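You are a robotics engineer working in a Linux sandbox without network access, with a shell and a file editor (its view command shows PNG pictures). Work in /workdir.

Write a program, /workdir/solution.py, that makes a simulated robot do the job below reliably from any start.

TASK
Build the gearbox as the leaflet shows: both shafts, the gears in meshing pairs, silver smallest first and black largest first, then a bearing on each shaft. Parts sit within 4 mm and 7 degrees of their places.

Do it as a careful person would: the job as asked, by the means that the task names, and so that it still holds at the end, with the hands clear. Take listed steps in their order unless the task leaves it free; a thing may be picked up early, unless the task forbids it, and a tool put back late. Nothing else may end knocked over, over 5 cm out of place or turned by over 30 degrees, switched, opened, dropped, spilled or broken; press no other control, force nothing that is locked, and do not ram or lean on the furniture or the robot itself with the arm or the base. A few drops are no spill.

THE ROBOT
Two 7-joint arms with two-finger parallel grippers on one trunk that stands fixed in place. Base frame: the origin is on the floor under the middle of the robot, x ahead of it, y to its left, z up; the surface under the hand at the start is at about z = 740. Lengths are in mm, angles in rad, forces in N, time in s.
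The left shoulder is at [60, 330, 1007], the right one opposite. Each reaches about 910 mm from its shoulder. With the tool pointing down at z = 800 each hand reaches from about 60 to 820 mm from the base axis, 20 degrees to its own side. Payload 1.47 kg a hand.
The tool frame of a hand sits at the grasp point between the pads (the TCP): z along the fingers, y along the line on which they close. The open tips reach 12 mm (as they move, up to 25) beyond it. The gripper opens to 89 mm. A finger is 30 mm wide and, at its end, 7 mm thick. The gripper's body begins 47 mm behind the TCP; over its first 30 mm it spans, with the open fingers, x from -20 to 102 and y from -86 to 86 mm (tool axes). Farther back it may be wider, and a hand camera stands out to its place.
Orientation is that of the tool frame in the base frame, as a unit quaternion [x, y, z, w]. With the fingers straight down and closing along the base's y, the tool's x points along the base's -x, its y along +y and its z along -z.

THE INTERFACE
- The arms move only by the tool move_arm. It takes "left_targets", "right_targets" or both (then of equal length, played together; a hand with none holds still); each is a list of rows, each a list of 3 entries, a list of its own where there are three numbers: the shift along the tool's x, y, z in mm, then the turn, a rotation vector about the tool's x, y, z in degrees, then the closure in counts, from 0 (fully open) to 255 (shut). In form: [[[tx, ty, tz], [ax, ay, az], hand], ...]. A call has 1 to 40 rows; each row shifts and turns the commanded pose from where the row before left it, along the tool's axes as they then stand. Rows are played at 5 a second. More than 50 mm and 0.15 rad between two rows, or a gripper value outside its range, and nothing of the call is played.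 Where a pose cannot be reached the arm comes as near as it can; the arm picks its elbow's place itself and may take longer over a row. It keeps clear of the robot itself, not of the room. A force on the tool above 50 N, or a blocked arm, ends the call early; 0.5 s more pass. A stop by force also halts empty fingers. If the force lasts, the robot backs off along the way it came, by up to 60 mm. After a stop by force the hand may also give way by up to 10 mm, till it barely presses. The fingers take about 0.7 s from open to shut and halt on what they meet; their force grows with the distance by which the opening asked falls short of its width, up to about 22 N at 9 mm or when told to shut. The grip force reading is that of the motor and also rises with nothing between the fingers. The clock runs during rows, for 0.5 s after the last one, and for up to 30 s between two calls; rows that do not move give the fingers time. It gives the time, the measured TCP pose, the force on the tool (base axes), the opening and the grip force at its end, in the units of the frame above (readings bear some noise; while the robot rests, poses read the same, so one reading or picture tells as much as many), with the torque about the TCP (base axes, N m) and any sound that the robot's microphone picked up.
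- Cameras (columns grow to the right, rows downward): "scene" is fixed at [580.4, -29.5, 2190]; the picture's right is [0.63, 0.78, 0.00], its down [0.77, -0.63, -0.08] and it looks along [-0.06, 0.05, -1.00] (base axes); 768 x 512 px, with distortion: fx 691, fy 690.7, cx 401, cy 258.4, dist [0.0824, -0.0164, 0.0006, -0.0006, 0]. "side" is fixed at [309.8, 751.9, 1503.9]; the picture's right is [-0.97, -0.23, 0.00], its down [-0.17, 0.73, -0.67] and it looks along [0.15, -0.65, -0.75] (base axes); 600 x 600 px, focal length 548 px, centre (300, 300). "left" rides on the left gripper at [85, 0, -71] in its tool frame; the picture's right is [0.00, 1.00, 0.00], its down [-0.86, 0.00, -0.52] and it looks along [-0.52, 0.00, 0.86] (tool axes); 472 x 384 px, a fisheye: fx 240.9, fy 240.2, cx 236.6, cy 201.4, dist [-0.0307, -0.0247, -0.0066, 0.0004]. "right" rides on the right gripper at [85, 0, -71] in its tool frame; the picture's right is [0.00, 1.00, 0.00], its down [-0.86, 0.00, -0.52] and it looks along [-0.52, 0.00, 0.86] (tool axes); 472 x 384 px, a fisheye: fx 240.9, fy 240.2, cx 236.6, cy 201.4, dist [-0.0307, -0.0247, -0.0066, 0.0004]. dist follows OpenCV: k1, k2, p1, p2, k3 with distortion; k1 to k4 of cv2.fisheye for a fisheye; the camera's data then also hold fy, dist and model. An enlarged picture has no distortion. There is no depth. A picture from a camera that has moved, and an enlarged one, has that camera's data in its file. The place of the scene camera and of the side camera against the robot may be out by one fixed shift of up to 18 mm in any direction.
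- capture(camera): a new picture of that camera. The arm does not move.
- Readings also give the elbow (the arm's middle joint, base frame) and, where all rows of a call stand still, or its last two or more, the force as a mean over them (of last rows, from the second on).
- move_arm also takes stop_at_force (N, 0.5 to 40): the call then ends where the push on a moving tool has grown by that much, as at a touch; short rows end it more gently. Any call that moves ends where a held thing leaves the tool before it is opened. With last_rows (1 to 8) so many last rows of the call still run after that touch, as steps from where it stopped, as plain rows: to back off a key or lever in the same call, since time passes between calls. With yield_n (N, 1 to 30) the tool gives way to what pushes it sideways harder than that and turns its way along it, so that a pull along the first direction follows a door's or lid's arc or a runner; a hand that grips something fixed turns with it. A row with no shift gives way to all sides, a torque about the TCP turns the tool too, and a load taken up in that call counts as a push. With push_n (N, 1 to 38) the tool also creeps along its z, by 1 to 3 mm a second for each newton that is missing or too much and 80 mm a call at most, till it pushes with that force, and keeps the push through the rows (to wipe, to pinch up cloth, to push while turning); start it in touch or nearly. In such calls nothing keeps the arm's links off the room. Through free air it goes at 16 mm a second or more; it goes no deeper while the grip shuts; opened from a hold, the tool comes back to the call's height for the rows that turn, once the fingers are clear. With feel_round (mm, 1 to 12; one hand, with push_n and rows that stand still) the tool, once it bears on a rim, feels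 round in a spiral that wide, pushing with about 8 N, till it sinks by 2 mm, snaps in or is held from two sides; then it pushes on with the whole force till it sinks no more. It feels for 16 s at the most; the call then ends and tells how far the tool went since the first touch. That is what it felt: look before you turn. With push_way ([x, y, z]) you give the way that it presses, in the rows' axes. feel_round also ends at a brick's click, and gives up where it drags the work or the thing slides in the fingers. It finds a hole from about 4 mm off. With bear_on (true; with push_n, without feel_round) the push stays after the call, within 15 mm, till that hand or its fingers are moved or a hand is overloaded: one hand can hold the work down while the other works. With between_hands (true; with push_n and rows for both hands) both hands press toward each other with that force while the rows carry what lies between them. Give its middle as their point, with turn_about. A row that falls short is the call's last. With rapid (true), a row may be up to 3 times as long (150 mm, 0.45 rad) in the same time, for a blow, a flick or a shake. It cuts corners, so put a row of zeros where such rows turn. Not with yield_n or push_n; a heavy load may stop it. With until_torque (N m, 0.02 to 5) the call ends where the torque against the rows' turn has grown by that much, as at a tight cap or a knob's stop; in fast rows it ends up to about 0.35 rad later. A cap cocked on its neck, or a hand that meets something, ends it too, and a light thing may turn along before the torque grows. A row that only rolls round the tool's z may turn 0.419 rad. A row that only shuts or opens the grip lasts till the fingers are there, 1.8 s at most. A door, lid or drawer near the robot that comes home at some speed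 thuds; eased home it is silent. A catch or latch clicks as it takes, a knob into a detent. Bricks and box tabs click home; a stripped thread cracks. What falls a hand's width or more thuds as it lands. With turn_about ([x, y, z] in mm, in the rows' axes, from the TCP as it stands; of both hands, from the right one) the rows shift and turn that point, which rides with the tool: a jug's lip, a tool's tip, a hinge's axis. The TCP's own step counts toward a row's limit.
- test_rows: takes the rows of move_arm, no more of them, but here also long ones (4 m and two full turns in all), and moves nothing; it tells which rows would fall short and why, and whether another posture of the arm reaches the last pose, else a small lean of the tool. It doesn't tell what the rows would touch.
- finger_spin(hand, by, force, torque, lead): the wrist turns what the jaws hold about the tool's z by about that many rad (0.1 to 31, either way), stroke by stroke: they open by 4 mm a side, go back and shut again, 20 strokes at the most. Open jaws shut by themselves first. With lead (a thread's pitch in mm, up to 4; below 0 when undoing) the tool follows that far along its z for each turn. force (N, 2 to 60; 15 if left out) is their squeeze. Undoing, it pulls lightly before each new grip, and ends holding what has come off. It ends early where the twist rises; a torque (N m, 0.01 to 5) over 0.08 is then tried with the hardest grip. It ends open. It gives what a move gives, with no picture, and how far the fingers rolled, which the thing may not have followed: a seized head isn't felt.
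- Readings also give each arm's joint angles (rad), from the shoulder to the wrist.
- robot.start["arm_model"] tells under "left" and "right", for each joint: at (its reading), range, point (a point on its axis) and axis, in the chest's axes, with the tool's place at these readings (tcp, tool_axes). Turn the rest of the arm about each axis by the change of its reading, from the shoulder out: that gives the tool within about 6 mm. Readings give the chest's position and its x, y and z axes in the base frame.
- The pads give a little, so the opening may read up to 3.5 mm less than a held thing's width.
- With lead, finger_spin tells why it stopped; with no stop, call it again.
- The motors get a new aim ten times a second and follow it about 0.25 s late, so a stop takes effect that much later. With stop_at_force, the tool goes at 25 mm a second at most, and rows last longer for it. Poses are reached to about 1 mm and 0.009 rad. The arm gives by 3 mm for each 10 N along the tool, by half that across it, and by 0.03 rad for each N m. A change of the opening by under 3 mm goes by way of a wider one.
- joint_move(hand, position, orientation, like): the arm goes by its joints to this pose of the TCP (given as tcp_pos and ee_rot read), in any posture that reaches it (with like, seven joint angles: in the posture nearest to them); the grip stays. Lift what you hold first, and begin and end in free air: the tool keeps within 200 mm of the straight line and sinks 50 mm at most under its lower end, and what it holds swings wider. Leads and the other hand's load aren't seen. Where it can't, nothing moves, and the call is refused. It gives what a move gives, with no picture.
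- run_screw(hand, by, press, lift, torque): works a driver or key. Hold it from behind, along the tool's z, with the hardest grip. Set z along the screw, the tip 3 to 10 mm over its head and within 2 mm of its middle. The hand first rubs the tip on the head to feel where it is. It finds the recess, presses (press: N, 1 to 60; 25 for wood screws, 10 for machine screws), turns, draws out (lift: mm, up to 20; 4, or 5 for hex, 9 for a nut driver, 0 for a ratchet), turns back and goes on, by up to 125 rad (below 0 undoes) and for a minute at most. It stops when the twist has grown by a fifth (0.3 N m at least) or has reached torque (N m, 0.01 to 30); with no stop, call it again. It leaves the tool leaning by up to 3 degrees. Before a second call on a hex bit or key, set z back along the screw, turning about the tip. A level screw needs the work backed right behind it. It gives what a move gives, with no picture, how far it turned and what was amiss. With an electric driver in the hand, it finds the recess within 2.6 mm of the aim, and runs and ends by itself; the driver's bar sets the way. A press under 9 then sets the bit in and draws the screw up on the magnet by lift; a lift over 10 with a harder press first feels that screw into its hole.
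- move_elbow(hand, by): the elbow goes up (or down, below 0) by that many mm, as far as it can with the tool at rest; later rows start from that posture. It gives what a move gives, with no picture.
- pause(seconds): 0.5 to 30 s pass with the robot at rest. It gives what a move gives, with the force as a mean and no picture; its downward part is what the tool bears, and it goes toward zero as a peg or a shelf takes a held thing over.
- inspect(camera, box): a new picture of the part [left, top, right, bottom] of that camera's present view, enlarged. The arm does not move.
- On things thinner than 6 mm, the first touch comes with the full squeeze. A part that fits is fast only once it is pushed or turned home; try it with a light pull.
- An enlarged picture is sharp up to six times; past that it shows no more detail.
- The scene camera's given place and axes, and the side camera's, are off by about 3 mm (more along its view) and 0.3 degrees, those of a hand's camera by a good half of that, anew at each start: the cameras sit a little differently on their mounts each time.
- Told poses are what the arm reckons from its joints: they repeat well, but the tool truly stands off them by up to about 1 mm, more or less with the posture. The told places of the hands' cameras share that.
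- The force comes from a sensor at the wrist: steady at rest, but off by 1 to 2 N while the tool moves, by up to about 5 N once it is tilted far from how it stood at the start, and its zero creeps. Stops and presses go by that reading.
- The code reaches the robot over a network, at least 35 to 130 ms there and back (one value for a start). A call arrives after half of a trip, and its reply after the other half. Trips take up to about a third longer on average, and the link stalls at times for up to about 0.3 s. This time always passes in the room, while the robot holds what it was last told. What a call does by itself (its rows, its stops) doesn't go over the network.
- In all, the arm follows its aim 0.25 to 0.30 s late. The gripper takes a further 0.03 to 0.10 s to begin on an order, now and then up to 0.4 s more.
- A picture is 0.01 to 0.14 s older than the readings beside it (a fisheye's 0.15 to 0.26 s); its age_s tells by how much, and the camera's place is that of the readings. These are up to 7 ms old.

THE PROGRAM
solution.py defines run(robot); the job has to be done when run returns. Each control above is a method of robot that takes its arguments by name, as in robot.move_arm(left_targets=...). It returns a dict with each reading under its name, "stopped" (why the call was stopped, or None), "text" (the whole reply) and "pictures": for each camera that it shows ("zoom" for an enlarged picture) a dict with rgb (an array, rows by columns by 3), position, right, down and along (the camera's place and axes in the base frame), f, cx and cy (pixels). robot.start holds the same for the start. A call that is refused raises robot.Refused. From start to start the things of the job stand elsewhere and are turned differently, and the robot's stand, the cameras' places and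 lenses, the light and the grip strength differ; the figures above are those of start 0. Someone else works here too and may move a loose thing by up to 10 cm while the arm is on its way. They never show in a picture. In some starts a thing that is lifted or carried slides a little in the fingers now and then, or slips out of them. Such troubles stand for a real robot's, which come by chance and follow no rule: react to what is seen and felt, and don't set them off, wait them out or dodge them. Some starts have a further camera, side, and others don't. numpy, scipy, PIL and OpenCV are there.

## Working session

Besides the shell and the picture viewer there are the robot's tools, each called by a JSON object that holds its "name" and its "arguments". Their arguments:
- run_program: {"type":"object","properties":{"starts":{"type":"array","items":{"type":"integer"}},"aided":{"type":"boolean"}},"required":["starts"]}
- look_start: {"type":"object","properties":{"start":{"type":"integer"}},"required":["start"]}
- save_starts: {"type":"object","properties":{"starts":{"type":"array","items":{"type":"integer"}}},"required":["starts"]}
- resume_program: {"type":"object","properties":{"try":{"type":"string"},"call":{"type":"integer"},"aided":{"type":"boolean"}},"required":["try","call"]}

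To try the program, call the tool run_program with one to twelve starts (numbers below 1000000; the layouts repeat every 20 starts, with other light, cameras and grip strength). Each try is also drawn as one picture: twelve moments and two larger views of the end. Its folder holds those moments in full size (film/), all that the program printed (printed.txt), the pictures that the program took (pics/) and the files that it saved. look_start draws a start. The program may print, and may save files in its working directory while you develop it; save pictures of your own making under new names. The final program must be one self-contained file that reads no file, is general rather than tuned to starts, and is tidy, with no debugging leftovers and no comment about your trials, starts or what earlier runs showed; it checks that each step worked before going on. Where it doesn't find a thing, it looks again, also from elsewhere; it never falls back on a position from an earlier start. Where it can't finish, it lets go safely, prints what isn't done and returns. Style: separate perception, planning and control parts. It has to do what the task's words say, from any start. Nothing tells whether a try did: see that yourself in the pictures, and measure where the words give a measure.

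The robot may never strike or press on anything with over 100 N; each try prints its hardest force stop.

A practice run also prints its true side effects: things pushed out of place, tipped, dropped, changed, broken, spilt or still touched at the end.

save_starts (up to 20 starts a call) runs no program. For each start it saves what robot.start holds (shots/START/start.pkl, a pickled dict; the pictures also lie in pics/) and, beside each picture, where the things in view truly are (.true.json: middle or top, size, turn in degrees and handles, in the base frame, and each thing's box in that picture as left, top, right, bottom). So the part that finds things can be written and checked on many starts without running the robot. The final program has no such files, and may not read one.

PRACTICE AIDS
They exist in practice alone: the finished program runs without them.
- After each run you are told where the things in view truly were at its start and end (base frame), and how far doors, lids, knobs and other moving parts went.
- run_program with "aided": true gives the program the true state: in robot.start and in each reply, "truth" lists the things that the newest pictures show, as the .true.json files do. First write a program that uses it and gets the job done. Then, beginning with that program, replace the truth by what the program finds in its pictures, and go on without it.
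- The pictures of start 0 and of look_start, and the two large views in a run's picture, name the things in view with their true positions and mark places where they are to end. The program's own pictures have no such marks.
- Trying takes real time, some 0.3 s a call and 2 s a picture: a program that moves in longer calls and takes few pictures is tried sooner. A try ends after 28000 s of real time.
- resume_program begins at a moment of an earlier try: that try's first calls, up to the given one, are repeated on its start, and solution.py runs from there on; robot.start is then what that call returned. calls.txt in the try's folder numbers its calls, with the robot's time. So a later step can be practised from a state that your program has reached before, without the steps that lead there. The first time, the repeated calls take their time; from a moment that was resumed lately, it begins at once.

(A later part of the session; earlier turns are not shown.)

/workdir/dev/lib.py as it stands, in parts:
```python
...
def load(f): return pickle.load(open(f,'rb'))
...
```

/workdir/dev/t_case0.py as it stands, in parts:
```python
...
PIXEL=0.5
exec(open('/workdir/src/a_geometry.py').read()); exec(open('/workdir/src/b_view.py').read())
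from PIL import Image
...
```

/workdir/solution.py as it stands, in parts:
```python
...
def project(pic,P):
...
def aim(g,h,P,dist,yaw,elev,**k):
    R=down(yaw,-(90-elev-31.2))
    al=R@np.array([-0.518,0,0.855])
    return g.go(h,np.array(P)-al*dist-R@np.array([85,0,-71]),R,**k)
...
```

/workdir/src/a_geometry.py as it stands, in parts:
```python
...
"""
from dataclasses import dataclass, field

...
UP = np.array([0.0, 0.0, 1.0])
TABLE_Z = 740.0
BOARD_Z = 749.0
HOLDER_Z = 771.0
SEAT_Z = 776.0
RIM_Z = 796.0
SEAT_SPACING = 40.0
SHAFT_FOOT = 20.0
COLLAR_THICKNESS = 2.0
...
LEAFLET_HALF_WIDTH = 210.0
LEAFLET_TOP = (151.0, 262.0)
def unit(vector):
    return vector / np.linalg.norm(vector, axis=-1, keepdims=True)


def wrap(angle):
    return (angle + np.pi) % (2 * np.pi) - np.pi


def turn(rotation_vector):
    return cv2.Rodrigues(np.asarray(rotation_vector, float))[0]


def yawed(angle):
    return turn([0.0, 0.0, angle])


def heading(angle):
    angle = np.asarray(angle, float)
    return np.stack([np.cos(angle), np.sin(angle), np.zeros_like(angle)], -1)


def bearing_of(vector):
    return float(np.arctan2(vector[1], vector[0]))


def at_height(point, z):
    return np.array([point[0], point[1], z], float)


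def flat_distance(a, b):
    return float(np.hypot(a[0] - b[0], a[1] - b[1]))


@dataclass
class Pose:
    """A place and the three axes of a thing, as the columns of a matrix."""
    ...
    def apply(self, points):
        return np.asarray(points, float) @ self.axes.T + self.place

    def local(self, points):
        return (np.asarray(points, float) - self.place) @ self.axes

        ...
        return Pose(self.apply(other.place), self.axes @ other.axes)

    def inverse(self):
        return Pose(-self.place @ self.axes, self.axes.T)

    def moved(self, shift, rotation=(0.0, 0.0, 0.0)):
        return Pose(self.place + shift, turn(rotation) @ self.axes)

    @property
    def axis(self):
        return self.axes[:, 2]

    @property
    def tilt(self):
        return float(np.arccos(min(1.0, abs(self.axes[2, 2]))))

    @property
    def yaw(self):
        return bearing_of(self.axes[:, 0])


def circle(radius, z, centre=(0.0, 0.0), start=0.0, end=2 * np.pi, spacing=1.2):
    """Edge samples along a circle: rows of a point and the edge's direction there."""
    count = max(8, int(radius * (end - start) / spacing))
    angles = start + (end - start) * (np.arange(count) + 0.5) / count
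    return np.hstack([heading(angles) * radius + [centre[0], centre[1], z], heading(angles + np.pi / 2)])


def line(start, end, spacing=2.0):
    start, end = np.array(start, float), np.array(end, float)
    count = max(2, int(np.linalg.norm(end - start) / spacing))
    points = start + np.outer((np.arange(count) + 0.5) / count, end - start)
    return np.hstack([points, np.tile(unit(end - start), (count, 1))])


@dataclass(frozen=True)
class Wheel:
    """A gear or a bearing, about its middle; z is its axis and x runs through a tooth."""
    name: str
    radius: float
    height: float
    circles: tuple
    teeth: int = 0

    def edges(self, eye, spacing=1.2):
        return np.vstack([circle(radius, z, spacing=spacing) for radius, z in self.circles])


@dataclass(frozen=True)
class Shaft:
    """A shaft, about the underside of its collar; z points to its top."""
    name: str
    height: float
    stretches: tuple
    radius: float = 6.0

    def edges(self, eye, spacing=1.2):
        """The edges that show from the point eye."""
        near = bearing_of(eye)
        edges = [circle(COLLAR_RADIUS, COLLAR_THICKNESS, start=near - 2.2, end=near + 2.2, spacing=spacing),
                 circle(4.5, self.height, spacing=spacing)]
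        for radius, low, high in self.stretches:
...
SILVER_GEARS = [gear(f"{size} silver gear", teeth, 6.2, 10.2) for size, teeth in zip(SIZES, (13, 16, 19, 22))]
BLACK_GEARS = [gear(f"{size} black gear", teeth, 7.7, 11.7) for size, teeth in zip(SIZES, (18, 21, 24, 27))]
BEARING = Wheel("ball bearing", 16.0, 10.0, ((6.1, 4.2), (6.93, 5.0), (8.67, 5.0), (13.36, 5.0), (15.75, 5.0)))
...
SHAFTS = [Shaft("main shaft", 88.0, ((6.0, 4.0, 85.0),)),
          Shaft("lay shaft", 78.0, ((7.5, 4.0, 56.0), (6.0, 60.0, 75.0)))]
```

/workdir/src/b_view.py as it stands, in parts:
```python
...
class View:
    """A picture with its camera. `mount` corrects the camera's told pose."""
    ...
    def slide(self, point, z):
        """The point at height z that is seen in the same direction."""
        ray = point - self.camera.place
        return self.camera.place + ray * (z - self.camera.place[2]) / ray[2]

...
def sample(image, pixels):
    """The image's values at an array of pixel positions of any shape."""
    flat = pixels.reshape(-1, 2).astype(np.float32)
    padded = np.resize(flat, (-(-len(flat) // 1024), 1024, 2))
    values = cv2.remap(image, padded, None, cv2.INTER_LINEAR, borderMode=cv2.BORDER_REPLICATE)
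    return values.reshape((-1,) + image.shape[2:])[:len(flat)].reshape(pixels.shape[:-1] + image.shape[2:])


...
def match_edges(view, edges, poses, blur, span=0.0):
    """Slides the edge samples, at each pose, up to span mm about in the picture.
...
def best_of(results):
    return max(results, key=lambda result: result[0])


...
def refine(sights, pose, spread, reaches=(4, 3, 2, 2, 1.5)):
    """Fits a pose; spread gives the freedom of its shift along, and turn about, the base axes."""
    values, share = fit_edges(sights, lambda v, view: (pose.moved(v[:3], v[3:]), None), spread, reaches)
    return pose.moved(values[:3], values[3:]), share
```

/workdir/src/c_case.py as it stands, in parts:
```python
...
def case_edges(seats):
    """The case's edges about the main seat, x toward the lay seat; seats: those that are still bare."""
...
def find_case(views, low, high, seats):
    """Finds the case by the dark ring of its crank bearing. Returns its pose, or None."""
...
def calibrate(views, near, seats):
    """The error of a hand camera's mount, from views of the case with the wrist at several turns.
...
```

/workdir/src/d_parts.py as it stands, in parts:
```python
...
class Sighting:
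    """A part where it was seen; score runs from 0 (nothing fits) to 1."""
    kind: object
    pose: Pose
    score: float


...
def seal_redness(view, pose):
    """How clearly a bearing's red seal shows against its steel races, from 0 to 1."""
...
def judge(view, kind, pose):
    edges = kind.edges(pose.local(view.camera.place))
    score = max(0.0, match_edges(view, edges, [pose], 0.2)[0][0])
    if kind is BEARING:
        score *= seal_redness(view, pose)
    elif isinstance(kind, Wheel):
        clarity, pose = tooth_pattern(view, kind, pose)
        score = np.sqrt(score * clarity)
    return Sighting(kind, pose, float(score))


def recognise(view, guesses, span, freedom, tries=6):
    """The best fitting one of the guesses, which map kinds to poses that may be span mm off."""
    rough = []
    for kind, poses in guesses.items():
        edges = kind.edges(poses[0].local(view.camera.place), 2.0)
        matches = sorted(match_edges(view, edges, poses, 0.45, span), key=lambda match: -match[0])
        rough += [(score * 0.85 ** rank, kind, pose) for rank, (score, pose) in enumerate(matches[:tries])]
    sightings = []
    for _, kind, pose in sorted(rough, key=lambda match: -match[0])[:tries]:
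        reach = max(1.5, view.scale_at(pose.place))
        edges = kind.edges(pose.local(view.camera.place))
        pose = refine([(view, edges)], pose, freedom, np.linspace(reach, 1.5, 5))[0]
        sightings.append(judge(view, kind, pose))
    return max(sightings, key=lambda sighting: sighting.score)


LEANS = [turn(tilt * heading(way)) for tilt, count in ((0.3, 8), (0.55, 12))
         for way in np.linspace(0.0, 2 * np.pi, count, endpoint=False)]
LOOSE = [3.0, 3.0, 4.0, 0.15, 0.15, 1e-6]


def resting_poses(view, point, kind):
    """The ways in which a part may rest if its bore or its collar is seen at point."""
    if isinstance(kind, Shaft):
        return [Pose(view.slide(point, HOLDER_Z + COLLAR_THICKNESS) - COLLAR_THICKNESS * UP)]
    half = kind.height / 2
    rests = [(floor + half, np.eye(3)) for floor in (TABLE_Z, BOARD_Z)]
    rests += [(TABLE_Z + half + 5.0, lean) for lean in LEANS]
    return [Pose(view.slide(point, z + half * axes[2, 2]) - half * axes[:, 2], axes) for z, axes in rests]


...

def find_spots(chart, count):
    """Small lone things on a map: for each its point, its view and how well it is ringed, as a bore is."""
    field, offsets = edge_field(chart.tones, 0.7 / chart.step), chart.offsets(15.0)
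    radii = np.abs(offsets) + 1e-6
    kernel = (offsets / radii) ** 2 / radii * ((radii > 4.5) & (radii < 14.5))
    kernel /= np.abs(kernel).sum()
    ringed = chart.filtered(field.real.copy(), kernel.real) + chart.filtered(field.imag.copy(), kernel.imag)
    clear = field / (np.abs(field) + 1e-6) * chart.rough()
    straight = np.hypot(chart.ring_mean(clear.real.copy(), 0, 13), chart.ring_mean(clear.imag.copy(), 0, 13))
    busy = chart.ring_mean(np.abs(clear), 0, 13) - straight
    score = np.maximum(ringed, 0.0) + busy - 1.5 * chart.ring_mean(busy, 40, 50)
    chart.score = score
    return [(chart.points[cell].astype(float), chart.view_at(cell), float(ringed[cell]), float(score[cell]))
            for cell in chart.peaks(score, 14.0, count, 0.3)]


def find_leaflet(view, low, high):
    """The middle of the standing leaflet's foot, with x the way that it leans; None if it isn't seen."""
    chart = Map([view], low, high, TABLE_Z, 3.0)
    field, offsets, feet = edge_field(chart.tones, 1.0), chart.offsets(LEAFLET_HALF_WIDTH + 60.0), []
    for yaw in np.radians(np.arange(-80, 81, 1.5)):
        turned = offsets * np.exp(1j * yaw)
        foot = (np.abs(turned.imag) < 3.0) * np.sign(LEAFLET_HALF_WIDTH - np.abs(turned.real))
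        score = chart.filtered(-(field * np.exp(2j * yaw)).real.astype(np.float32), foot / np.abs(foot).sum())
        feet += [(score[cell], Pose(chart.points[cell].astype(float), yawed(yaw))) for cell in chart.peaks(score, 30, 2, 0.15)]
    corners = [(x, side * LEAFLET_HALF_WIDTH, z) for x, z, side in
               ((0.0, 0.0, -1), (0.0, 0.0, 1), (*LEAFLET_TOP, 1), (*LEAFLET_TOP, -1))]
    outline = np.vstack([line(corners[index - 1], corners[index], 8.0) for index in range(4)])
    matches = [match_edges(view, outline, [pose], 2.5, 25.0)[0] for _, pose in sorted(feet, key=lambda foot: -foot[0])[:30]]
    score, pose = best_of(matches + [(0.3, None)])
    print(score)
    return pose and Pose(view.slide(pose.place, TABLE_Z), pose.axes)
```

View /tmp/m.png

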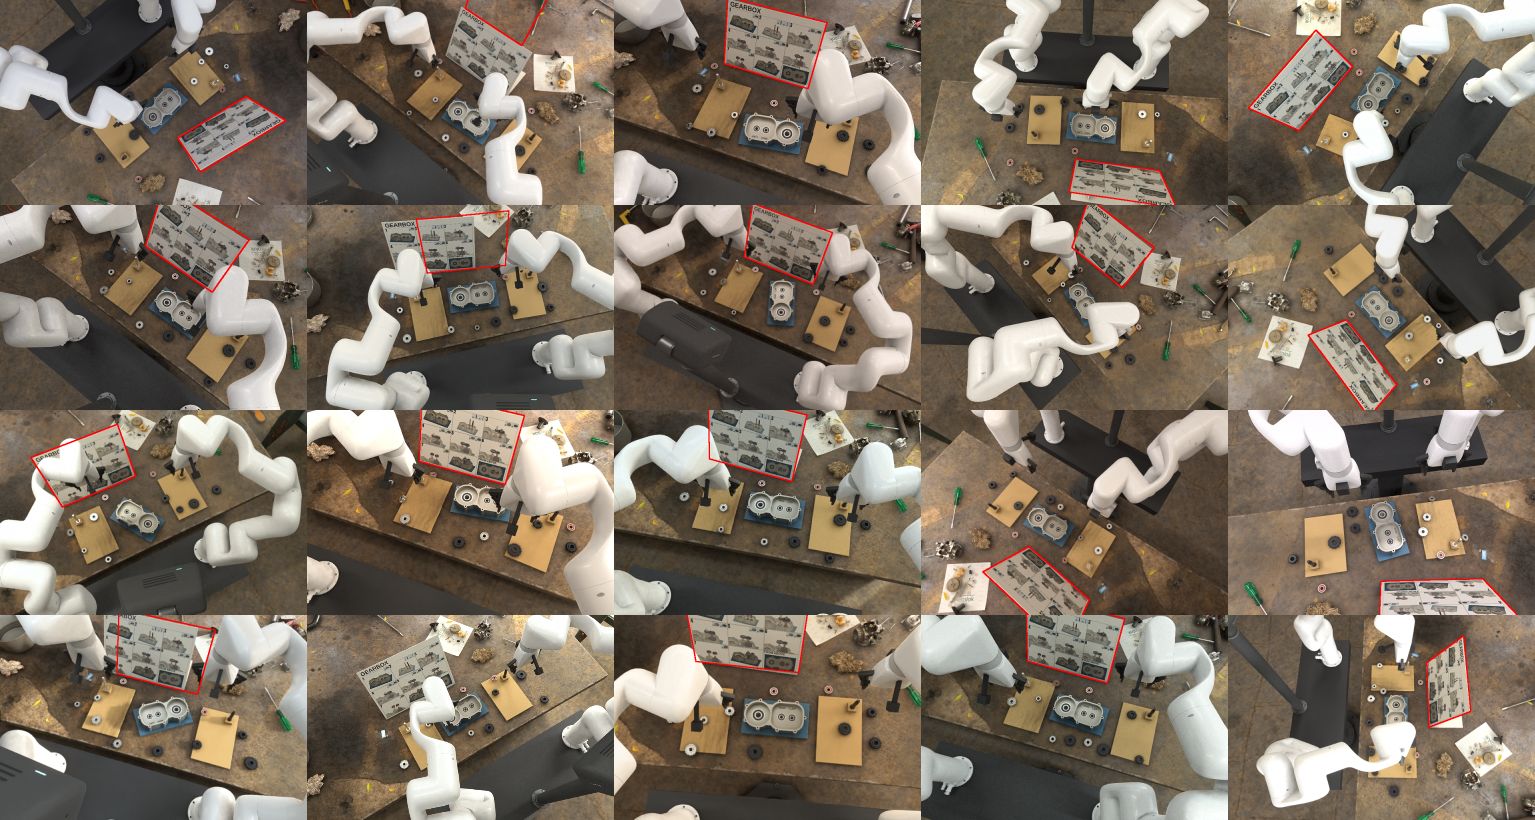

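```bash
cd /workdir; python3 - <<'E'
p='src/a_geometry.py'; s=open(p).read()
s=s.replace('from dataclasses import dataclass, field','from dataclasses import dataclass, field, replace')
s=s.replace('''    @property
    def yaw(self):
        return bearing_of(self.axes[:, 0])
''','''    @property
    def yaw(self):
        return bearing_of(self.axes[:, 0])


def rotation_vector(axes):
    return Rotation.from_matrix(axes).as_rotvec()


def lean_of(axis):
    """The shortest rotation, as a vector, that takes the vertical to this direction."""
    across = np.cross(UP, axis)
    return across * np.arctan2(np.linalg.norm(across), axis[2]) / (np.linalg.norm(across) + 1e-12)


def levelled(pose):
    return pose.moved(0.0, -lean_of(pose.axis))
''')
s+='''

@dataclass(frozen=True)
class Step:
    """A part and its place: on the main seat (0) or the lay seat (1), at height z."""
    kind: object
    seat: int
    z: float

    def __str__(self):
        return f"{self.kind.name} on the {('main', 'lay')[self.seat]} seat"

    def place_in(self, case):
        return case.apply([self.seat * SEAT_SPACING, 0.0, self.z - SEAT_Z])


def leaflet_steps():
    steps, base = [Step(shaft, seat, SEAT_Z) for seat, shaft in enumerate(SHAFTS)], SEAT_Z + COLLAR_THICKNESS
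    for pair in [*zip(SILVER_GEARS, reversed(BLACK_GEARS)), (BEARING, BEARING)]:
        steps += [Step(wheel, seat, base + wheel.height / 2) for seat, wheel in enumerate(pair)]
        base += pair[0].height
    return steps


STEPS = leaflet_steps()
'''
open(p,'w').write(s)

p='src/d_parts.py'; s=open(p).read()
s=s.replace('''    """A part where it was seen; score runs from 0 (nothing fits) to 1."""
    kind: object
    pose: Pose
    score: float
''','''    """A part where it was seen. Its kind is None if that isn't known; score runs from 0 to 1."""
    kind: object
    pose: Pose
    score: float
    close_up: bool = False
''').replace('@dataclass\nclass Sighting','@dataclass(eq=False)\nclass Sighting')
s=s.replace('''    if kind is BEARING:
        score *= seal_redness(view, pose)
    elif isinstance(kind, Wheel):
''','''    if isinstance(kind, Shaft):
        score *= score
    elif kind is BEARING:
        score *= seal_redness(view, pose)
    else:
''')
a=s.index('LEANS = ['); b=s.index('def find_spots(')
s=s[:a]+'''def leans(tilt, count):
    return [turn(tilt * heading(way)) for way in np.linspace(0.0, 2 * np.pi, count, endpoint=False)]


def see_again(view, sighting, span):
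    """A closer fit of a part that is thought to lie within span mm of where it was seen."""
    place, axes = sighting.pose.place, sighting.pose.axes
    turns = [np.eye(3)] + (leans(0.18, 6) if isinstance(sighting.kind, Wheel) else [])
    return recognise(view, {sighting.kind: [Pose(place, lean @ axes) for lean in turns]}, span, LOOSE, tries=4)


def resting_poses(view, point, kind, floors):
    """The ways in which a part may rest on one of the floors, if its bore or collar is seen at point."""
    if isinstance(kind, Shaft):
        return [Pose(view.slide(point, HOLDER_Z + COLLAR_THICKNESS) - COLLAR_THICKNESS * UP)]
    half = kind.height / 2
    rests = [(floor + half, np.eye(3)) for floor in floors]
    rests += [(floors[0] + half + 5.0, lean) for lean in leans(0.3, 8) + leans(0.55, 12)]
    return [Pose(view.slide(point, z + half * axes[2, 2]) - half * axes[:, 2], axes) for z, axes in rests]


def identify(view, point, kinds, floors, span):
    """Which of the kinds lies within span mm of the line of sight through point, and how."""
    first = recognise(view, {kind: resting_poses(view, point, kind, floors) for kind in kinds}, span, LOOSE)
    return max(first, see_again(view, first, 1.5), key=lambda sighting: sighting.score)


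def settled(view, sighting, floors):
    """The sighting made exact, where the part lies flat at a known height."""
    kind, pose = sighting.kind, sighting.pose
    if pose.tilt > 0.09:
        return sighting
    heights = np.array([HOLDER_Z]) if isinstance(kind, Shaft) else np.array(floors) + kind.height / 2
    sights = [(view, kind.edges(pose.local(view.camera.place)))]
    pose = refine(sights, levelled(pose), [2.0, 2.0, 4.0, 1e-6, 1e-6, 1e-6], (2, 1.5, 1.5))[0]
    z = heights[np.argmin(np.abs(heights - pose.place[2]))]
    if abs(z - pose.place[2]) < 3.5:
        pose = Pose(view.slide(pose.place, z), pose.axes)
        pose = refine(sights, pose, [2.0, 2.0, 1e-6, 1e-6, 1e-6, 1e-6], (2, 1.5))[0]
    return replace(sighting, pose=pose)


def tooth_phase(view, sighting):
    """A gear's pose with x exactly on a tooth, from the outlines of the teeth's crests in a close-up."""
    teeth, crests = sighting.kind.teeth, []
    for tooth in np.linspace(0.0, 2 * np.pi, teeth, endpoint=False):
        for side in (-1, 1):
            ends = np.array([[teeth - 2.1, 0.58 * side, 5.0], [teeth + 0.1, 0.38 * side, 5.0]]) @ yawed(tooth).T
            crests.append(line(*ends, 0.5))
    poses = [sighting.pose * Pose(np.zeros(3), yawed(phase / teeth)) for phase in np.radians(np.arange(0, 360, 10))]
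    return best_of(match_edges(view, np.vstack(crests), poses, 0.15))[1]


def see_held(view, tool, kind, expected):
    """The part between the fingers, which may have slid or turned from the expected pose in the tool."""
    pivot = np.array([0.0, 0.0, 12.0]) if isinstance(kind, Shaft) else expected.place
    poses = [tool * Pose(pivot + [0.0, 0.0, slide], turn([0.0, pitch, 0.0])) * Pose(expected.place - pivot, expected.axes)
             for pitch in (0.0, -0.1, 0.1, -0.22, 0.22, -0.36, 0.36, -0.55, 0.55) for slide in (0.0, 6.0)]
    return recognise(view, {kind: poses}, 8.0, [3.0, 3.0, 3.0, 0.1, 0.1, 1e-6])


def see_fitted(view, step, case):
    """The step's part on its seat's axis, at whatever height it has stopped."""
    rises = np.arange(0.0, 22.0 if isinstance(step.kind, Shaft) else STACK_TOP + 10.0 - step.z, 2.5)
    poses = [Pose(step.place_in(case) + rise * UP) for rise in rises]
    return recognise(view, {step.kind: poses}, 1.0, [0.5, 0.5, 3.0, 0.02, 0.02, 1e-6])


'''+s[b:]
s=s.replace('def recognise(','LOOSE = [3.0, 3.0, 4.0, 0.15, 0.15, 1e-6]\n\n\ndef recognise(')
s=s.replace('    chart.score = score\n','')
s=s.replace('''    matches = [match_edges(view, outline, [pose], 2.5, 25.0)[0] for _, pose in sorted(feet, key=lambda foot: -foot[0])[:30]]
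    score, pose = best_of(matches + [(0.3, None)])
    print(score)
    return pose and Pose(view.slide(pose.place, TABLE_Z), pose.axes)
''','''    matches = []
    for _, foot in sorted(feet, key=lambda found: -found[0])[:30]:
        matches += match_edges(view, outline, [foot.moved(y * foot.axes[:, 1]) for y in (0, -50, 50)], 2.5, 25.0)
    if not matches or best_of(matches)[0] < 0.3:
        return None
    pose = best_of(matches)[1]
    return Pose(view.slide(pose.place, TABLE_Z), pose.axes)
''')
s+='''

def open_ground(view, centre, radius, floor, parts):
    """A function that tells how much of the ground under some points shows edges other than the parts'."""
    chart = Map([view], centre - radius, centre + radius, floor, 0.7)
    rough = np.where(chart.source >= 0, chart.rough(), 0.3).astype(np.float32)

    def cells(points):
        return ((points[..., :2] - chart.points[0, 0, :2]) / chart.step)[..., ::-1]

    for part in parts:
        rims = np.vstack([circle(part.kind.radius + 1.5, z * part.kind.height / 2)[:, :3] for z in (-1, 1)])
        outline = np.array([view.slide(point, floor) for point in part.pose.apply(rims)])
        cv2.fillConvexPoly(rough, cv2.convexHull(np.rint(cells(outline)).astype(np.int32)), 0.0)
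    rough = cv2.GaussianBlur(rough, (0, 0), 2.0)
    return lambda points: float(sample(rough, cells(points)).mean())
'''
open(p,'w').write(s)
p='src/a_geometry.py'; s=open(p).read()
s=s.replace('RIM_Z = 796.0\n','RIM_Z = 796.0\nSTACK_TOP = 864.0\n')
open(p,'w').write(s)
E
cat > src/e_plan.py <<'E'


# =============================================================================
# Planning
# =============================================================================

DOWN = np.diag([-1.0, 1.0, -1.0])
PALM = 47.0
FULL_OPENING = 89.0
TIP_GAP = 2.0
GRASP_ROOM = 16.0
RELEASE_ROOM = 8.0
SHAFT_GRIP_DEPTH = 25.0
CARRY_Z = STACK_TOP + 16.0
MOST_TOOL_LEAN = 0.2


def tip_reach(opening):
    """How far the finger tips reach beyond the TCP; they move on arcs."""
    return np.sqrt(55.0 ** 2 - (opening / 2 - 8.94) ** 2) - 29.64


def grid(xs, ys, z, spacing):
    axes = [np.linspace(low, high, int(np.ceil((high - low) / spacing)) + 1) for low, high in (xs, ys)]
    points = np.array([(x, y, z) for x in axes[0] for y in axes[1]])
    return np.vstack([points, points * [1.0, -1.0, 1.0]])


def hand_points(width, room):
    """The undersides of the hand, in the tool frame, with the fingers that much wider than a part."""
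    inner, outer, tip = width / 2, (width + room) / 2, tip_reach(width)
    return np.vstack([grid((-15, 15), (inner, outer + 8.0), tip, 5.0),
                      grid((-20, 20), (inner + 8.0, outer + 22.0), tip - 32.0, 8.0),
                      grid((-20, 20), (inner + 8.0, outer + 42.0), tip - 50.0, 10.0),
                      grid((-20, 20), (0, 86), -PALM, 6.0),
                      grid((26, 102), (0, 45), -PALM, 7.0),
                      grid((-70, 70), (0, 70), -130.0, 35.0)])


def post(place, radius, top):
    return wall(place, place, radius, top)


def wall(start, end, radius, top):
    """An obstacle: all that lies below top and within radius of a level line."""
    return [start[0], start[1], end[0], end[1], radius, top]


def gaps(points, obstacles):
    """For each point and obstacle, the level distance between them and the point's height above it."""
    obstacles = np.asarray(obstacles, float)
    along, offsets = obstacles[:, 2:4] - obstacles[:, :2], points[:, None, :2] - obstacles[:, :2]
    share = np.clip((offsets * along).sum(-1) / ((along ** 2).sum(-1) + 1e-9), 0.0, 1.0)
    level = np.linalg.norm(offsets - share[..., None] * along, axis=-1) - obstacles[:, 4]
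    return level, points[:, 2:] - obstacles[:, 5]


def room_around(points, obstacles):
    return float(np.maximum(*gaps(points, obstacles)).min())


def clear_of(tool, points, obstacles):
    """How far the tool must stay back along its axis to clear the obstacles, and its room aside then."""
    level, above = gaps(tool.apply(points), obstacles)
    lift = float(np.max(TIP_GAP - above[level < 2.0], initial=0.0))
    return lift / -tool.axis[2], float(np.min(level[above + lift < TIP_GAP - 0.1], initial=50.0))


def case_obstacles(case):
    corners = zip(((42, 14), (-2, 14), (-2, -14), (42, -14)), np.pi / 2 * np.arange(4))
    pocket = [[x, y, 0.0] + 38.0 * heading(start + step) for (x, y), start in corners
              for step in np.linspace(0.0, np.pi / 2, 4)]
    chamber = [[*CRANK_CENTRE, 0.0] + 49.0 * heading(angle) for angle in np.linspace(0.0, 2 * np.pi, 12, endpoint=False)]
    plate = [(-147.0, -67.0, 0.0), (103.0, -67.0, 0.0), (103.0, 67.0, 0.0), (-147.0, 67.0, 0.0)]
    obstacles = [post(case.apply([x, y, 0.0]), 7.0, RIM_Z) for x, y in BOLT_HOLES]
    for outline, top in ((pocket, RIM_Z), (chamber, RIM_Z), (plate, BOARD_Z)):
        outline = case.apply(outline)
        obstacles += [wall(start, end, 3.0, top) for start, end in zip(outline, np.roll(outline, 1, axis=0))]
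    return obstacles


def leaflet_obstacles(leaflet):
    depth, height = LEAFLET_TOP
    return [wall(*leaflet.apply([(x, side * LEAFLET_HALF_WIDTH, 0.0) for side in (-1, 1)]), 14.0,
                 TABLE_Z + height * min(1.0, (x + 20.0) / depth) + 5.0) for x in np.arange(0.0, 200.0, 20.0)]


def part_obstacle(kind, pose):
    if isinstance(kind, Shaft):
        return post(pose.place, 8.5, pose.place[2] + kind.height)
    rise = kind.radius * np.sin(pose.tilt) + (5.0 if kind else 7.0)
    return post(pose.place, kind.radius, pose.place[2] + rise)


@dataclass
class Bench:
    """What is known about the things on the bench."""
    case: Pose = None
    leaflet: Pose = None
    holders: list = field(default_factory=list)
    loose: list = field(default_factory=list)
    built: dict = field(default_factory=dict)

    def obstacles(self, but=None):
        obstacles = case_obstacles(self.case) if self.case else [post([0.0, 0.0], 0.0, TABLE_Z)]
        obstacles += leaflet_obstacles(self.leaflet) if self.leaflet else []
        obstacles += [post(holder, 24.0, HOLDER_Z) for holder in self.holders]
        obstacles += [part_obstacle(part.kind, part.pose) for part in self.loose if part.kind and part is not but]
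        return obstacles + [part_obstacle(step.kind, Pose(step.place_in(self.case))) for step in self.built]

    def bare_seats(self):
        return [step.seat for step in STEPS[:2] if step not in self.built]

    def wanted(self):
        return list(dict.fromkeys(step.kind for step in STEPS if step not in self.built))

    def in_case(self, point):
        x, y, _ = self.case.local(point)
        return -140.0 < x < 83.0 and abs(y) < 55.0

    def floors(self, point):
        """The heights at which something may rest at this place, the lowest first."""
        if not self.in_case(point):
            return [TABLE_Z, BOARD_Z]
        return [SEAT_Z, RIM_Z] + sorted({step.z + step.kind.height / 2 for step in self.built if step in STEPS[2:]})

    def belongs_to_fixtures(self, view, point):
        """Whether what is seen at this point is the leaflet, a bearing of the case or a fitted part."""
        centres = [self.case.apply([x, 0.0, 0.0]) for x in (CRANK_CENTRE[0], 0.0, SEAT_SPACING)]
        centres += [self.case.apply([x, y, RIM_Z - SEAT_Z]) for x, y in BOLT_HOLES]
        centres += [step.place_in(self.case) + UP * (step.kind.height if step in STEPS[:2] else 5.0) for step in self.built]
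        if any(flat_distance(view.slide(point, centre[2]), centre) < 10.0 for centre in centres):
            return True
        if self.leaflet is None:
            return False
        x, y, _ = self.leaflet.local(view.slide(point, TABLE_Z))
        return x > 0.0 and abs(y) < LEAFLET_HALF_WIDTH

    def leads(self, kind):
        """The sightings that may be the part, the most promising first."""
        def promise(part):
            rivals = [other.score for other in self.loose if other.kind is part.kind]
            if part.kind is kind:
                return 2.0 + part.score
            if part.kind and part.score >= sorted(rivals)[-2 if part.kind is BEARING and len(rivals) > 1 else -1]:
                return 0.5 - part.score
            return 1.0 + part.score

        return sorted((part for part in self.loose if part.kind is kind or not part.close_up), key=promise, reverse=True)


def ledge_under(part, floor):
    """The edge of the board on which a leaning wheel rests."""
    uphill = -unit(part.pose.axis * [1.0, 1.0, 0.0])
    underside = part.pose.apply([0.0, 0.0, -5.0])
    top = floor + BOARD_Z - TABLE_Z
    run = np.clip((top - underside[2]) / np.tan(part.pose.tilt), -part.kind.radius, part.kind.radius)
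    middle, across = underside + (run + 40.0) * uphill, 60.0 * np.cross(UP, uphill)
    return wall(middle - across, middle + across, 40.0, top)


def floor_under(part, floors):
    if isinstance(part.kind, Shaft):
        return BOARD_Z
    tilt, kind = part.pose.tilt, part.kind
    lowest = part.pose.place[2] - max(kind.height / 2, 5.0 * np.cos(tilt) + (kind.radius - 1.0) * np.sin(tilt))
    return max([floor for floor in floors if floor < lowest + 4.0], default=floors[0])


def grasp_turns(kind):
    """Turns of the hand about a part's axis; for a gear, those that set a pad on two teeth."""
    teeth = getattr(kind, "teeth", 0)
    if not teeth:
        return np.radians(np.arange(0, 360, 10))
    return np.pi / 2 + np.pi / teeth * np.arange(1, 2 * teeth + 1, 1 if teeth % 2 else 2)


def plan_grasps(part, floor, obstacles, roughness):
    """Tool poses at which to grip a part, each with a cost."""
    kind, pose, width = part.kind, part.pose, 2 * part.kind.radius
    upright = isinstance(kind, Shaft)
    depth = kind.height - SHAFT_GRIP_DEPTH if upright else tip_reach(width) + TIP_GAP - kind.height / 2
    leaning = pose.tilt > 0.09
    obstacles = obstacles + [post(pose.place, 200.0, floor)] + ([ledge_under(part, floor)] if leaning else [])
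    points = hand_points(width, GRASP_ROOM)
    pads = grid((-17, 17), (kind.radius - 4.0, kind.radius + GRASP_ROOM / 2 + 10.0), tip_reach(width), 3.0)
    grasps = []
    for straighten in (0.0, 0.5, 1.0) if leaning else (0.0,):
        for angle in grasp_turns(kind):
            axes = turn(-straighten * lean_of(pose.axis)) @ pose.axes @ yawed(angle) @ DOWN
            if abs(axes[:, 1] @ pose.axis) > 0.07:
                continue
            for shift in (0.0,) if upright else (0.0, -5.0, 5.0):
                tool = Pose(pose.place - depth * axes[:, 2] + shift * axes[:, 0], axes)
                lift, room = clear_of(tool, points, obstacles)
                if lift < 7.0:
                    cost = 1.5 * lift + 20.0 / room + 0.4 * abs(shift) + 25.0 * straighten * pose.tilt
                    cost += 0.0 if upright else 60.0 * roughness(tool.apply(pads))
                    grasps.append((cost, tool.moved(-lift * tool.axis)))
    return grasps


def meshing_turns(step, bench):
    """The turns about its axis that a part may have in its place."""
    if step.kind not in BLACK_GEARS:
        return bench.case.yaw + np.radians(np.arange(0, 360, 10))
    mate = STEPS[STEPS.index(step) - 1]
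    teeth, between = step.kind.teeth, bench.case.yaw
    first = between + np.pi + (np.pi - mate.kind.teeth * (bench.built[mate].yaw - between)) / teeth
    return first + 2 * np.pi / teeth * np.arange(teeth)


def plan_fits(step, held, bench):
    """Tool poses at which to let go of a part held at this pose in the tool, each with a cost.

    Where the palm would meet a shaft's top, the part is let go higher up and slides the rest of the way.
    """
    points, obstacles = hand_points(2 * step.kind.radius, RELEASE_ROOM), bench.obstacles()
    outward, fits = bench.case.axes[:, 0] * (2 * step.seat - 1), []
    for angle in meshing_turns(step, bench):
        tool = Pose(step.place_in(bench.case) + 0.3 * UP, yawed(angle)) * held.inverse()
        lift, room = clear_of(tool, points, obstacles)
        if lift < 30.0 and tool.tilt < MOST_TOOL_LEAN:
            fits.append((0.7 * lift + 20.0 / room - 3.0 * tool.axes[:, 0] @ outward, tool.moved(lift * UP)))
    return fits


def plan_set_downs(kind, held, spot, obstacles):
    """Tool poses, each with a cost, that bring a held part's lowest point to the table at a free spot."""
    points, downs = hand_points(2 * kind.radius, GRASP_ROOM), []
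    for yaw in np.radians(np.arange(0, 360, 15)):
        tool = Pose(np.zeros(3), yawed(yaw) @ DOWN)
        tool = tool.moved(at_height(spot, TABLE_Z + hanging_depth(kind, tool * held)) - (tool * held).place * [1, 1, 0])
        lift, room = clear_of(tool, points, obstacles)
        if lift < 1.0:
            downs.append((20.0 / room, tool))
    return downs


def hanging_depth(kind, pose):
    """How far below the origin a part at this pose reaches."""
    ends = (-SHAFT_FOOT, kind.height) if isinstance(kind, Shaft) else (-kind.height / 2, kind.height / 2)
    return kind.radius * np.sin(pose.tilt) - min(pose.apply([0.0, 0.0, z])[2] for z in ends)


def plan_hovers(place, obstacles):
    """Poses from which the hand's camera looks down at what lies under place, each with a cost."""
    points, hovers = hand_points(FULL_OPENING, 0.0), []
    for back in (0.0, 50.0):
        for yaw in np.radians(np.arange(0, 360, 15)):
            tool = Pose(place - [back, 0.0, 0.0], yawed(yaw) @ DOWN)
            room = room_around(tool.apply(points), obstacles)
            if room > 10.0:
                hovers.append((20.0 / room + back * (0.1 + 0.2 * np.cos(yaw)) ** 2 + 0.1 * back, tool))
    return hovers


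def lean_and_yaw(tool):
    lean = lean_of(-tool.axis)
    return lean, bearing_of((turn(-lean) @ tool.axes @ DOWN)[:, 0])


def sweep(start, end, roll=None, stride=45.0):
    """Poses at even steps along the straight way, the hand turning about the vertical by roll."""
    (lean, yaw), (end_lean, end_yaw) = lean_and_yaw(start), lean_and_yaw(end)
    roll = wrap(end_yaw - yaw) if roll is None else roll
    swing = abs(roll) + np.linalg.norm(end_lean - lean)
    count = int(np.ceil(max(np.linalg.norm(end.place - start.place) / stride, swing / 0.14) - 1e-6))
    return [Pose(start.place + share * (end.place - start.place),
                 turn(lean + share * (end_lean - lean)) @ yawed(yaw + share * roll) @ DOWN)
            for share in np.arange(1, count + 1) / max(count, 1)]


def plan_route(start, end, roll, height, obstacles):
    """Up to the height, across and down; by way of a line nearer to the robot if something is in the way."""
    rise, fall = (Pose(at_height(pose.place, max(height, pose.place[2])), pose.axes) for pose in (start, end))
    points, routes = hand_points(FULL_OPENING, 0.0)[::3], []
    for back in (0.0, 60.0, 120.0, 200.0):
        first, last = rise.moved([-back, 0.0, 0.0]), fall.moved([-back, 0.0, 0.0])
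        across = sweep(rise, first) + sweep(first, last, roll) + sweep(last, fall)
        room = min([room_around(pose.apply(points), obstacles) for pose in across], default=np.inf)
        routes.append((min(room, 12.0) - 0.01 * back, sweep(start, rise) + across + sweep(fall, end)))
        if room > 12.0:
            break
    return best_of(routes)[1]
E
cat > src/f_arm.py <<'E'


# =============================================================================
# Control
# =============================================================================

class Setback(Exception):
    """A move did not go as planned; the step can be tried again."""


class Failure(Exception):
    """The job cannot go on."""


MOST_ROWS = 40
WRIST_LIMIT = 2.88


class Arm:
    """One arm with its gripper and its camera."""

    def __init__(self, robot, side):
        self.robot, self.side = robot, side
        self.sign = 1.0 if side == "left" else -1.0
        self.shoulder = np.array([60.0, 330.0 * self.sign, 1007.0])
        self.reading, self.closure = robot.start, 0
        self.aim = self.pose
        self.mount = None
        self.load, self.held = None, None
        picture = robot.start["pictures"][side]
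        self.lens, self.camera_in_tool = View(picture), self.pose.inverse() * View(picture).camera

    @property
    def pose(self):
        axes = Rotation.from_quat(self.reading[f"{self.side}_ee_rot"]).as_matrix()
        return Pose(np.array(self.reading[f"{self.side}_tcp_pos"], float), axes)

    @property
    def opening(self):
        return self.reading[f"{self.side}_opening"]

    def rows_through(self, poses):
        steps = [before.inverse() * after for before, after in zip([self.aim] + poses, poses)]
        return [[step.place.tolist(), np.degrees(rotation_vector(step.axes)).tolist(), self.closure] for step in steps]

    def play(self, poses, **options):
        """Moves through the poses. Returns False if the move was stopped on the way."""
        for first in range(0, len(poses), MOST_ROWS):
            part, start = poses[first:first + MOST_ROWS], self.aim
            self.reading = self.robot.move_arm(**{f"{self.side}_targets": self.rows_through(part)}, **options)
            self.aim = self.where_stopped([start] + part) if self.reading["stopped"] else part[-1]
            if self.load and self.opening < 2 * self.load.radius - 5.0:
                lost, self.load = self.load, None
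                raise Setback(f"the {lost.name} slipped out of the fingers")
            if self.reading["stopped"]:
                return False
        return True

    def where_stopped(self, poses):
        """The commanded pose after a stop: on the way through the poses, as far along as the tool got."""
        way = [poses[0]] + [pose for ends in zip(poses, poses[1:]) for pose in sweep(*ends, stride=0.3)]
        pose = self.pose
        return min(way, key=lambda on_way: self.mismatch(on_way, pose))

    @staticmethod
    def mismatch(one, other):
        """How far two poses are apart, a turn counting as the shift that it gives 80 mm away."""
        return max(np.linalg.norm(one.place - other.place), 80.0 * np.linalg.norm(rotation_vector(one.axes.T @ other.axes)))

    def move(self, poses, tolerance=1.5):
        """Moves through free air, comes to rest and checks the arrival."""
        target = poses[-1] if poses else self.aim
        for _ in range(3):
            if not self.play(poses + [target]):
                raise Setback(f"the {self.side} arm was stopped: {self.reading['stopped']}")
            miss = self.mismatch(self.pose, target)
            if miss < tolerance:
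                return
            self.play([self.aim])
            if self.mismatch(self.pose, target) < tolerance:
                return
            self.aim = self.pose
            poses = sweep(self.aim, target)
        if miss > 3.0:
            raise Setback(f"the {self.side} arm fell {miss:.0f} mm short")

    def move_to(self, target, tolerance=1.5):
        self.move(sweep(self.aim, target), tolerance)

    def feel_to(self, *legs, force=6.0):
        """Moves till a touch, along legs given as a target and a stride. Returns the way that is left."""
        poses = []
        for target, stride in legs:
            poses += sweep(poses[-1] if poses else self.aim, target, stride=stride)
        self.play(poses, stop_at_force=force)
        return float(np.linalg.norm(self.aim.place - legs[-1][0].place))

    def set_opening(self, opening):
        """The opening that the fingers take with the next move."""
        self.closure = int(np.clip((89.6 - opening) / 0.353, 0, 255))

    def grip(self, kind):
        self.set_opening(0.0)
        self.play([self.aim])
        if not -4.0 < self.opening - 2 * kind.radius < 4.0:
            raise Setback(f"the fingers closed to {self.opening:.0f} mm, not on the {kind.name}")
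        self.load = kind

    def release(self, room):
        self.load = None
        self.set_opening(self.opening + room)
        self.play([self.aim])

    def wrist_angles(self, poses):
        """The wrist joint's angle on a way: it makes up for the turn of the whole arm about the shoulder."""
        turns = np.unwrap([lean_and_yaw(pose)[1] - bearing_of(pose.place - self.shoulder) for pose in [self.aim] + poses])
        return self.reading[f"{self.side}_joint angles"][6] + self.sign * (turns - turns[0])

    def roll_to(self, target):
        """The turn about the vertical that takes the hand to a pose, and the wrist's angle there."""
        shortest = wrap(lean_and_yaw(target)[1] - lean_and_yaw(self.aim)[1])
        swing = wrap(bearing_of(target.place - self.shoulder) - bearing_of(self.aim.place - self.shoulder))
        angle = self.reading[f"{self.side}_joint angles"][6] + self.sign * (shortest - swing)
        return shortest + self.sign * (wrap(angle) - angle), wrap(angle)

    def route_to(self, target, obstacles):
        depth = hanging_depth(self.load, Pose(np.zeros(3), DOWN) * self.held) if self.load else 0.0
        return plan_route(self.aim, target, self.roll_to(target)[0], CARRY_Z + max(depth, 25.0), obstacles)

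    def travel(self, target, obstacles):
        self.move(self.route_to(target, obstacles))

    def can_follow(self, poses):
        poses = poses[::-1][::max(3, len(poses) // MOST_ROWS + 1)][::-1]
        if not poses:
            return True
        return "every row is in reach" in self.robot.test_rows(**{f"{self.side}_targets": self.rows_through(poses)})["text"]

    def choose(self, options, obstacles, wrist_limit=WRIST_LIMIT):
        """Of tool poses with costs, the cheapest that the arm can reach; None if there is none."""
        ranked = []
        for cost, pose in options:
            roll, angle = self.roll_to(pose)
            if abs(angle) < wrist_limit:
                ranked.append((cost + 0.6 * abs(roll) + 6.0 * max(0.0, abs(angle) - 2.5), pose))
        refused = []
        for _, pose in sorted(ranked, key=lambda option: option[0]):
            if len(refused) < 10 and all(self.mismatch(pose, other) > 20.0 for other in refused):
                if self.can_follow(self.route_to(pose, obstacles)):
                    return pose
                refused.append(pose)
        return None

    def look_wide(self):
        return View(self.robot.capture(camera=self.side)["pictures"][self.side], self.mount)

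    def look_at(self, point, radius):
        """An enlarged picture of what lies within radius of a point."""
        camera = self.pose * self.camera_in_tool
        half = radius * self.lens.focal[0] / np.linalg.norm(point - camera.place)
        half = min(half, self.lens.size[1] / 2 - 1)
        middle = np.clip(self.lens.project(point, camera), half, self.lens.size - half)
        box = [int(round(value)) for value in (*(middle - half), *(middle + half))]
        return View(self.robot.inspect(camera=self.side, box=box)["pictures"]["zoom"], self.mount)
E
cat > src/g_job.py <<'E'


AREA = (np.array([160.0, -700.0]), np.array([820.0, 700.0]))
PARK = np.array([200.0, 630.0, 1030.0])
LOOK_Z = 905.0
SEARCH_Z = 1010.0
SURE = 0.33
ATTEMPTS = 8


class Job:
    """Carries out the leaflet's steps, looking before and after each."""

    def __init__(self, robot):
        self.robot, self.bench = robot, Bench()
        self.left, self.right = Arm(robot, "left"), Arm(robot, "right")
        self.arm = None
        self.scene_shift = np.zeros(3)
        self.last_seen = {}
        self.bad_grasps = []

    # ---- The arms ----

    def park(self, arm):
        """Takes the arm out to its side, where it hides nothing and leaves room for the other."""
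        obstacles = self.bench.obstacles()
        spots = [(0.0, Pose(PARK * [1.0, arm.sign, 1.0], yawed(yaw) @ DOWN)) for yaw in np.radians(np.arange(0, 360, 15))]
        pose = arm.choose(spots, obstacles, wrist_limit=2.5)
        if pose is None:
            raise Failure(f"the {arm.side} arm finds no way out to its side")
        arm.travel(pose, obstacles)
        if arm is self.arm:
            self.arm = None

    def take_arm(self, arm):
        """Makes this the one arm that works over the bench."""
        if self.arm not in (None, arm):
            self.park(self.arm)
        self.arm = arm
        if arm.mount is None:
            self.calibrate_camera()

    def go(self, options, purpose, **limits):
        obstacles = self.bench.obstacles()
        pose = self.arm.choose(options, obstacles, **limits)
        if pose is None:
            raise Setback(f"the {self.arm.side} arm cannot reach a pose to {purpose}")
        self.arm.travel(pose, obstacles)

    def hover(self, place, z):
        self.arm.set_opening(FULL_OPENING)
        self.go(plan_hovers(at_height(place, z), self.bench.obstacles()), "look from", wrist_limit=2.6)

    def calibrate_camera(self):
        """Finds how the working hand's camera sits, from views of the case at three turns of the wrist."""
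        arm, middle = self.arm, self.bench.case.apply([-20.0, 0.0, 0.0])
        self.hover(middle, LOOK_Z + 25.0)
        views, yaws = [arm.look_wide()], [lean_and_yaw(arm.aim)[1]]
        while len(views) < 3:
            hovers = plan_hovers(at_height(middle, LOOK_Z + 25.0), self.bench.obstacles())
            apart = [min(abs(wrap(lean_and_yaw(pose)[1] - yaw)) for yaw in yaws) for _, pose in hovers]
            self.go([(cost - 8.0 * min(gap, 1.5), pose) for (cost, pose), gap in zip(hovers, apart)], "look from")
            views.append(arm.look_wide())
            yaws.append(lean_and_yaw(arm.aim)[1])
        result = calibrate(views, middle[:2], self.bench.bare_seats())
        if result is None:
            raise Setback(f"the {arm.side} hand's camera did not make out the case")
        arm.mount, self.bench.case = result

    # ---- Finding things ----

    def scene_views(self):
        """The scene camera's whole picture, and enlarged tiles of the working area."""
        whole = View(self.robot.capture(camera="scene")["pictures"]["scene"])
        area = whole.project(Map([], *AREA, BOARD_Z, 20.0).points.reshape(-1, 3))
        views, size = [whole], np.rint(whole.size * 0.375)
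        for corner in [np.rint((whole.size - size) * [x, y]) for x in (0.0, 0.5, 1.0) for y in (0.0, 0.5, 1.0)]:
            if np.all((area > corner + 20) & (area < corner + size - 20), axis=1).sum() > 20:
                box = [int(value) for value in (*corner, *(corner + size))]
                views.append(View(self.robot.inspect(camera="scene", box=box)["pictures"]["zoom"]))
        return views

    def survey(self):
        """Looks over the whole bench with the arms out of the way."""
        if self.arm:
            self.park(self.arm)
        views, bench = self.scene_views(), self.bench
        case = find_case(views, *AREA, bench.bare_seats())
        if case is None and bench.case is None:
            raise Failure("the case is not to be seen")
        if case and (bench.case is None or flat_distance(case.place + self.scene_shift, bench.case.place) > 12.0):
            bench.case = Pose(at_height(case.place + self.scene_shift, SEAT_Z), case.axes)
        if case and self.left.mount is None:
            bench.leaflet = find_leaflet(views[0], AREA[0], AREA[1] + [200.0, 0.0])
            self.take_arm(self.left)
            self.scene_shift = bench.case.place - case.place
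        views = [View(view.picture, Pose(self.scene_shift @ view.camera.axes)) for view in views]
        bench.leaflet = find_leaflet(views[0], AREA[0], AREA[1] + [200.0, 0.0]) or bench.leaflet
        bench.loose = self.parts_on(Map(views, *AREA, BOARD_Z + 10.0), 30)

    def parts_on(self, chart, count):
        """What the most striking spots on a map are."""
        bench, parts = self.bench, []
        spots = [spot for spot in find_spots(chart, 4 * count) if not bench.belongs_to_fixtures(spot[1], spot[0])]
        for point, view, ringed, salience in spots[:count]:
            floors = bench.floors(view.slide(point, SEAT_Z + 10.0))
            part = identify(view, point, bench.wanted(), floors, 3.5 if ringed > 0.45 else 9.0)
            if part.score >= SURE:
                parts.append(settled(view, part, floors))
            elif salience > 0.6 and floors[0] == TABLE_Z:
                parts.append(Sighting(None, Pose(point), 0.3 * salience))
        parts.sort(key=lambda part: -part.score)
        return [part for index, part in enumerate(parts)
                if all(flat_distance(part.pose.place, better.pose.place) > 16.0 for better in parts[:index])]

    def note(self, parts, centre, radius):
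        """Takes what was just seen about a place instead of what was thought to be there."""
        self.bench.loose = parts + [old for old in self.bench.loose if flat_distance(old.pose.place, centre) > radius
                                    and all(flat_distance(old.pose.place, new.pose.place) > 16.0 for new in parts)]

    def arm_for(self, place):
        if self.arm and self.arm.sign * place[1] > -80.0:
            return self.arm
        return self.left if place[1] > 0.0 else self.right

    def examine(self, lead):
        """Looks at a sighting from close above. Returns the picture."""
        place = lead.pose.place + (40.0 * UP if isinstance(lead.kind, Shaft) else 0.0)
        self.take_arm(self.arm_for(place))
        self.hover(place, max(LOOK_Z, place[2] + 115.0))
        view = self.arm.look_at(place, 62.0)
        parts = self.parts_on(Map([view], place - 60.0, place + 60.0, lead.pose.place[2] + 6.0, 0.7), 3)
        again = see_again(view, lead, 8.0) if lead.kind else None
        if again and again.score >= SURE:
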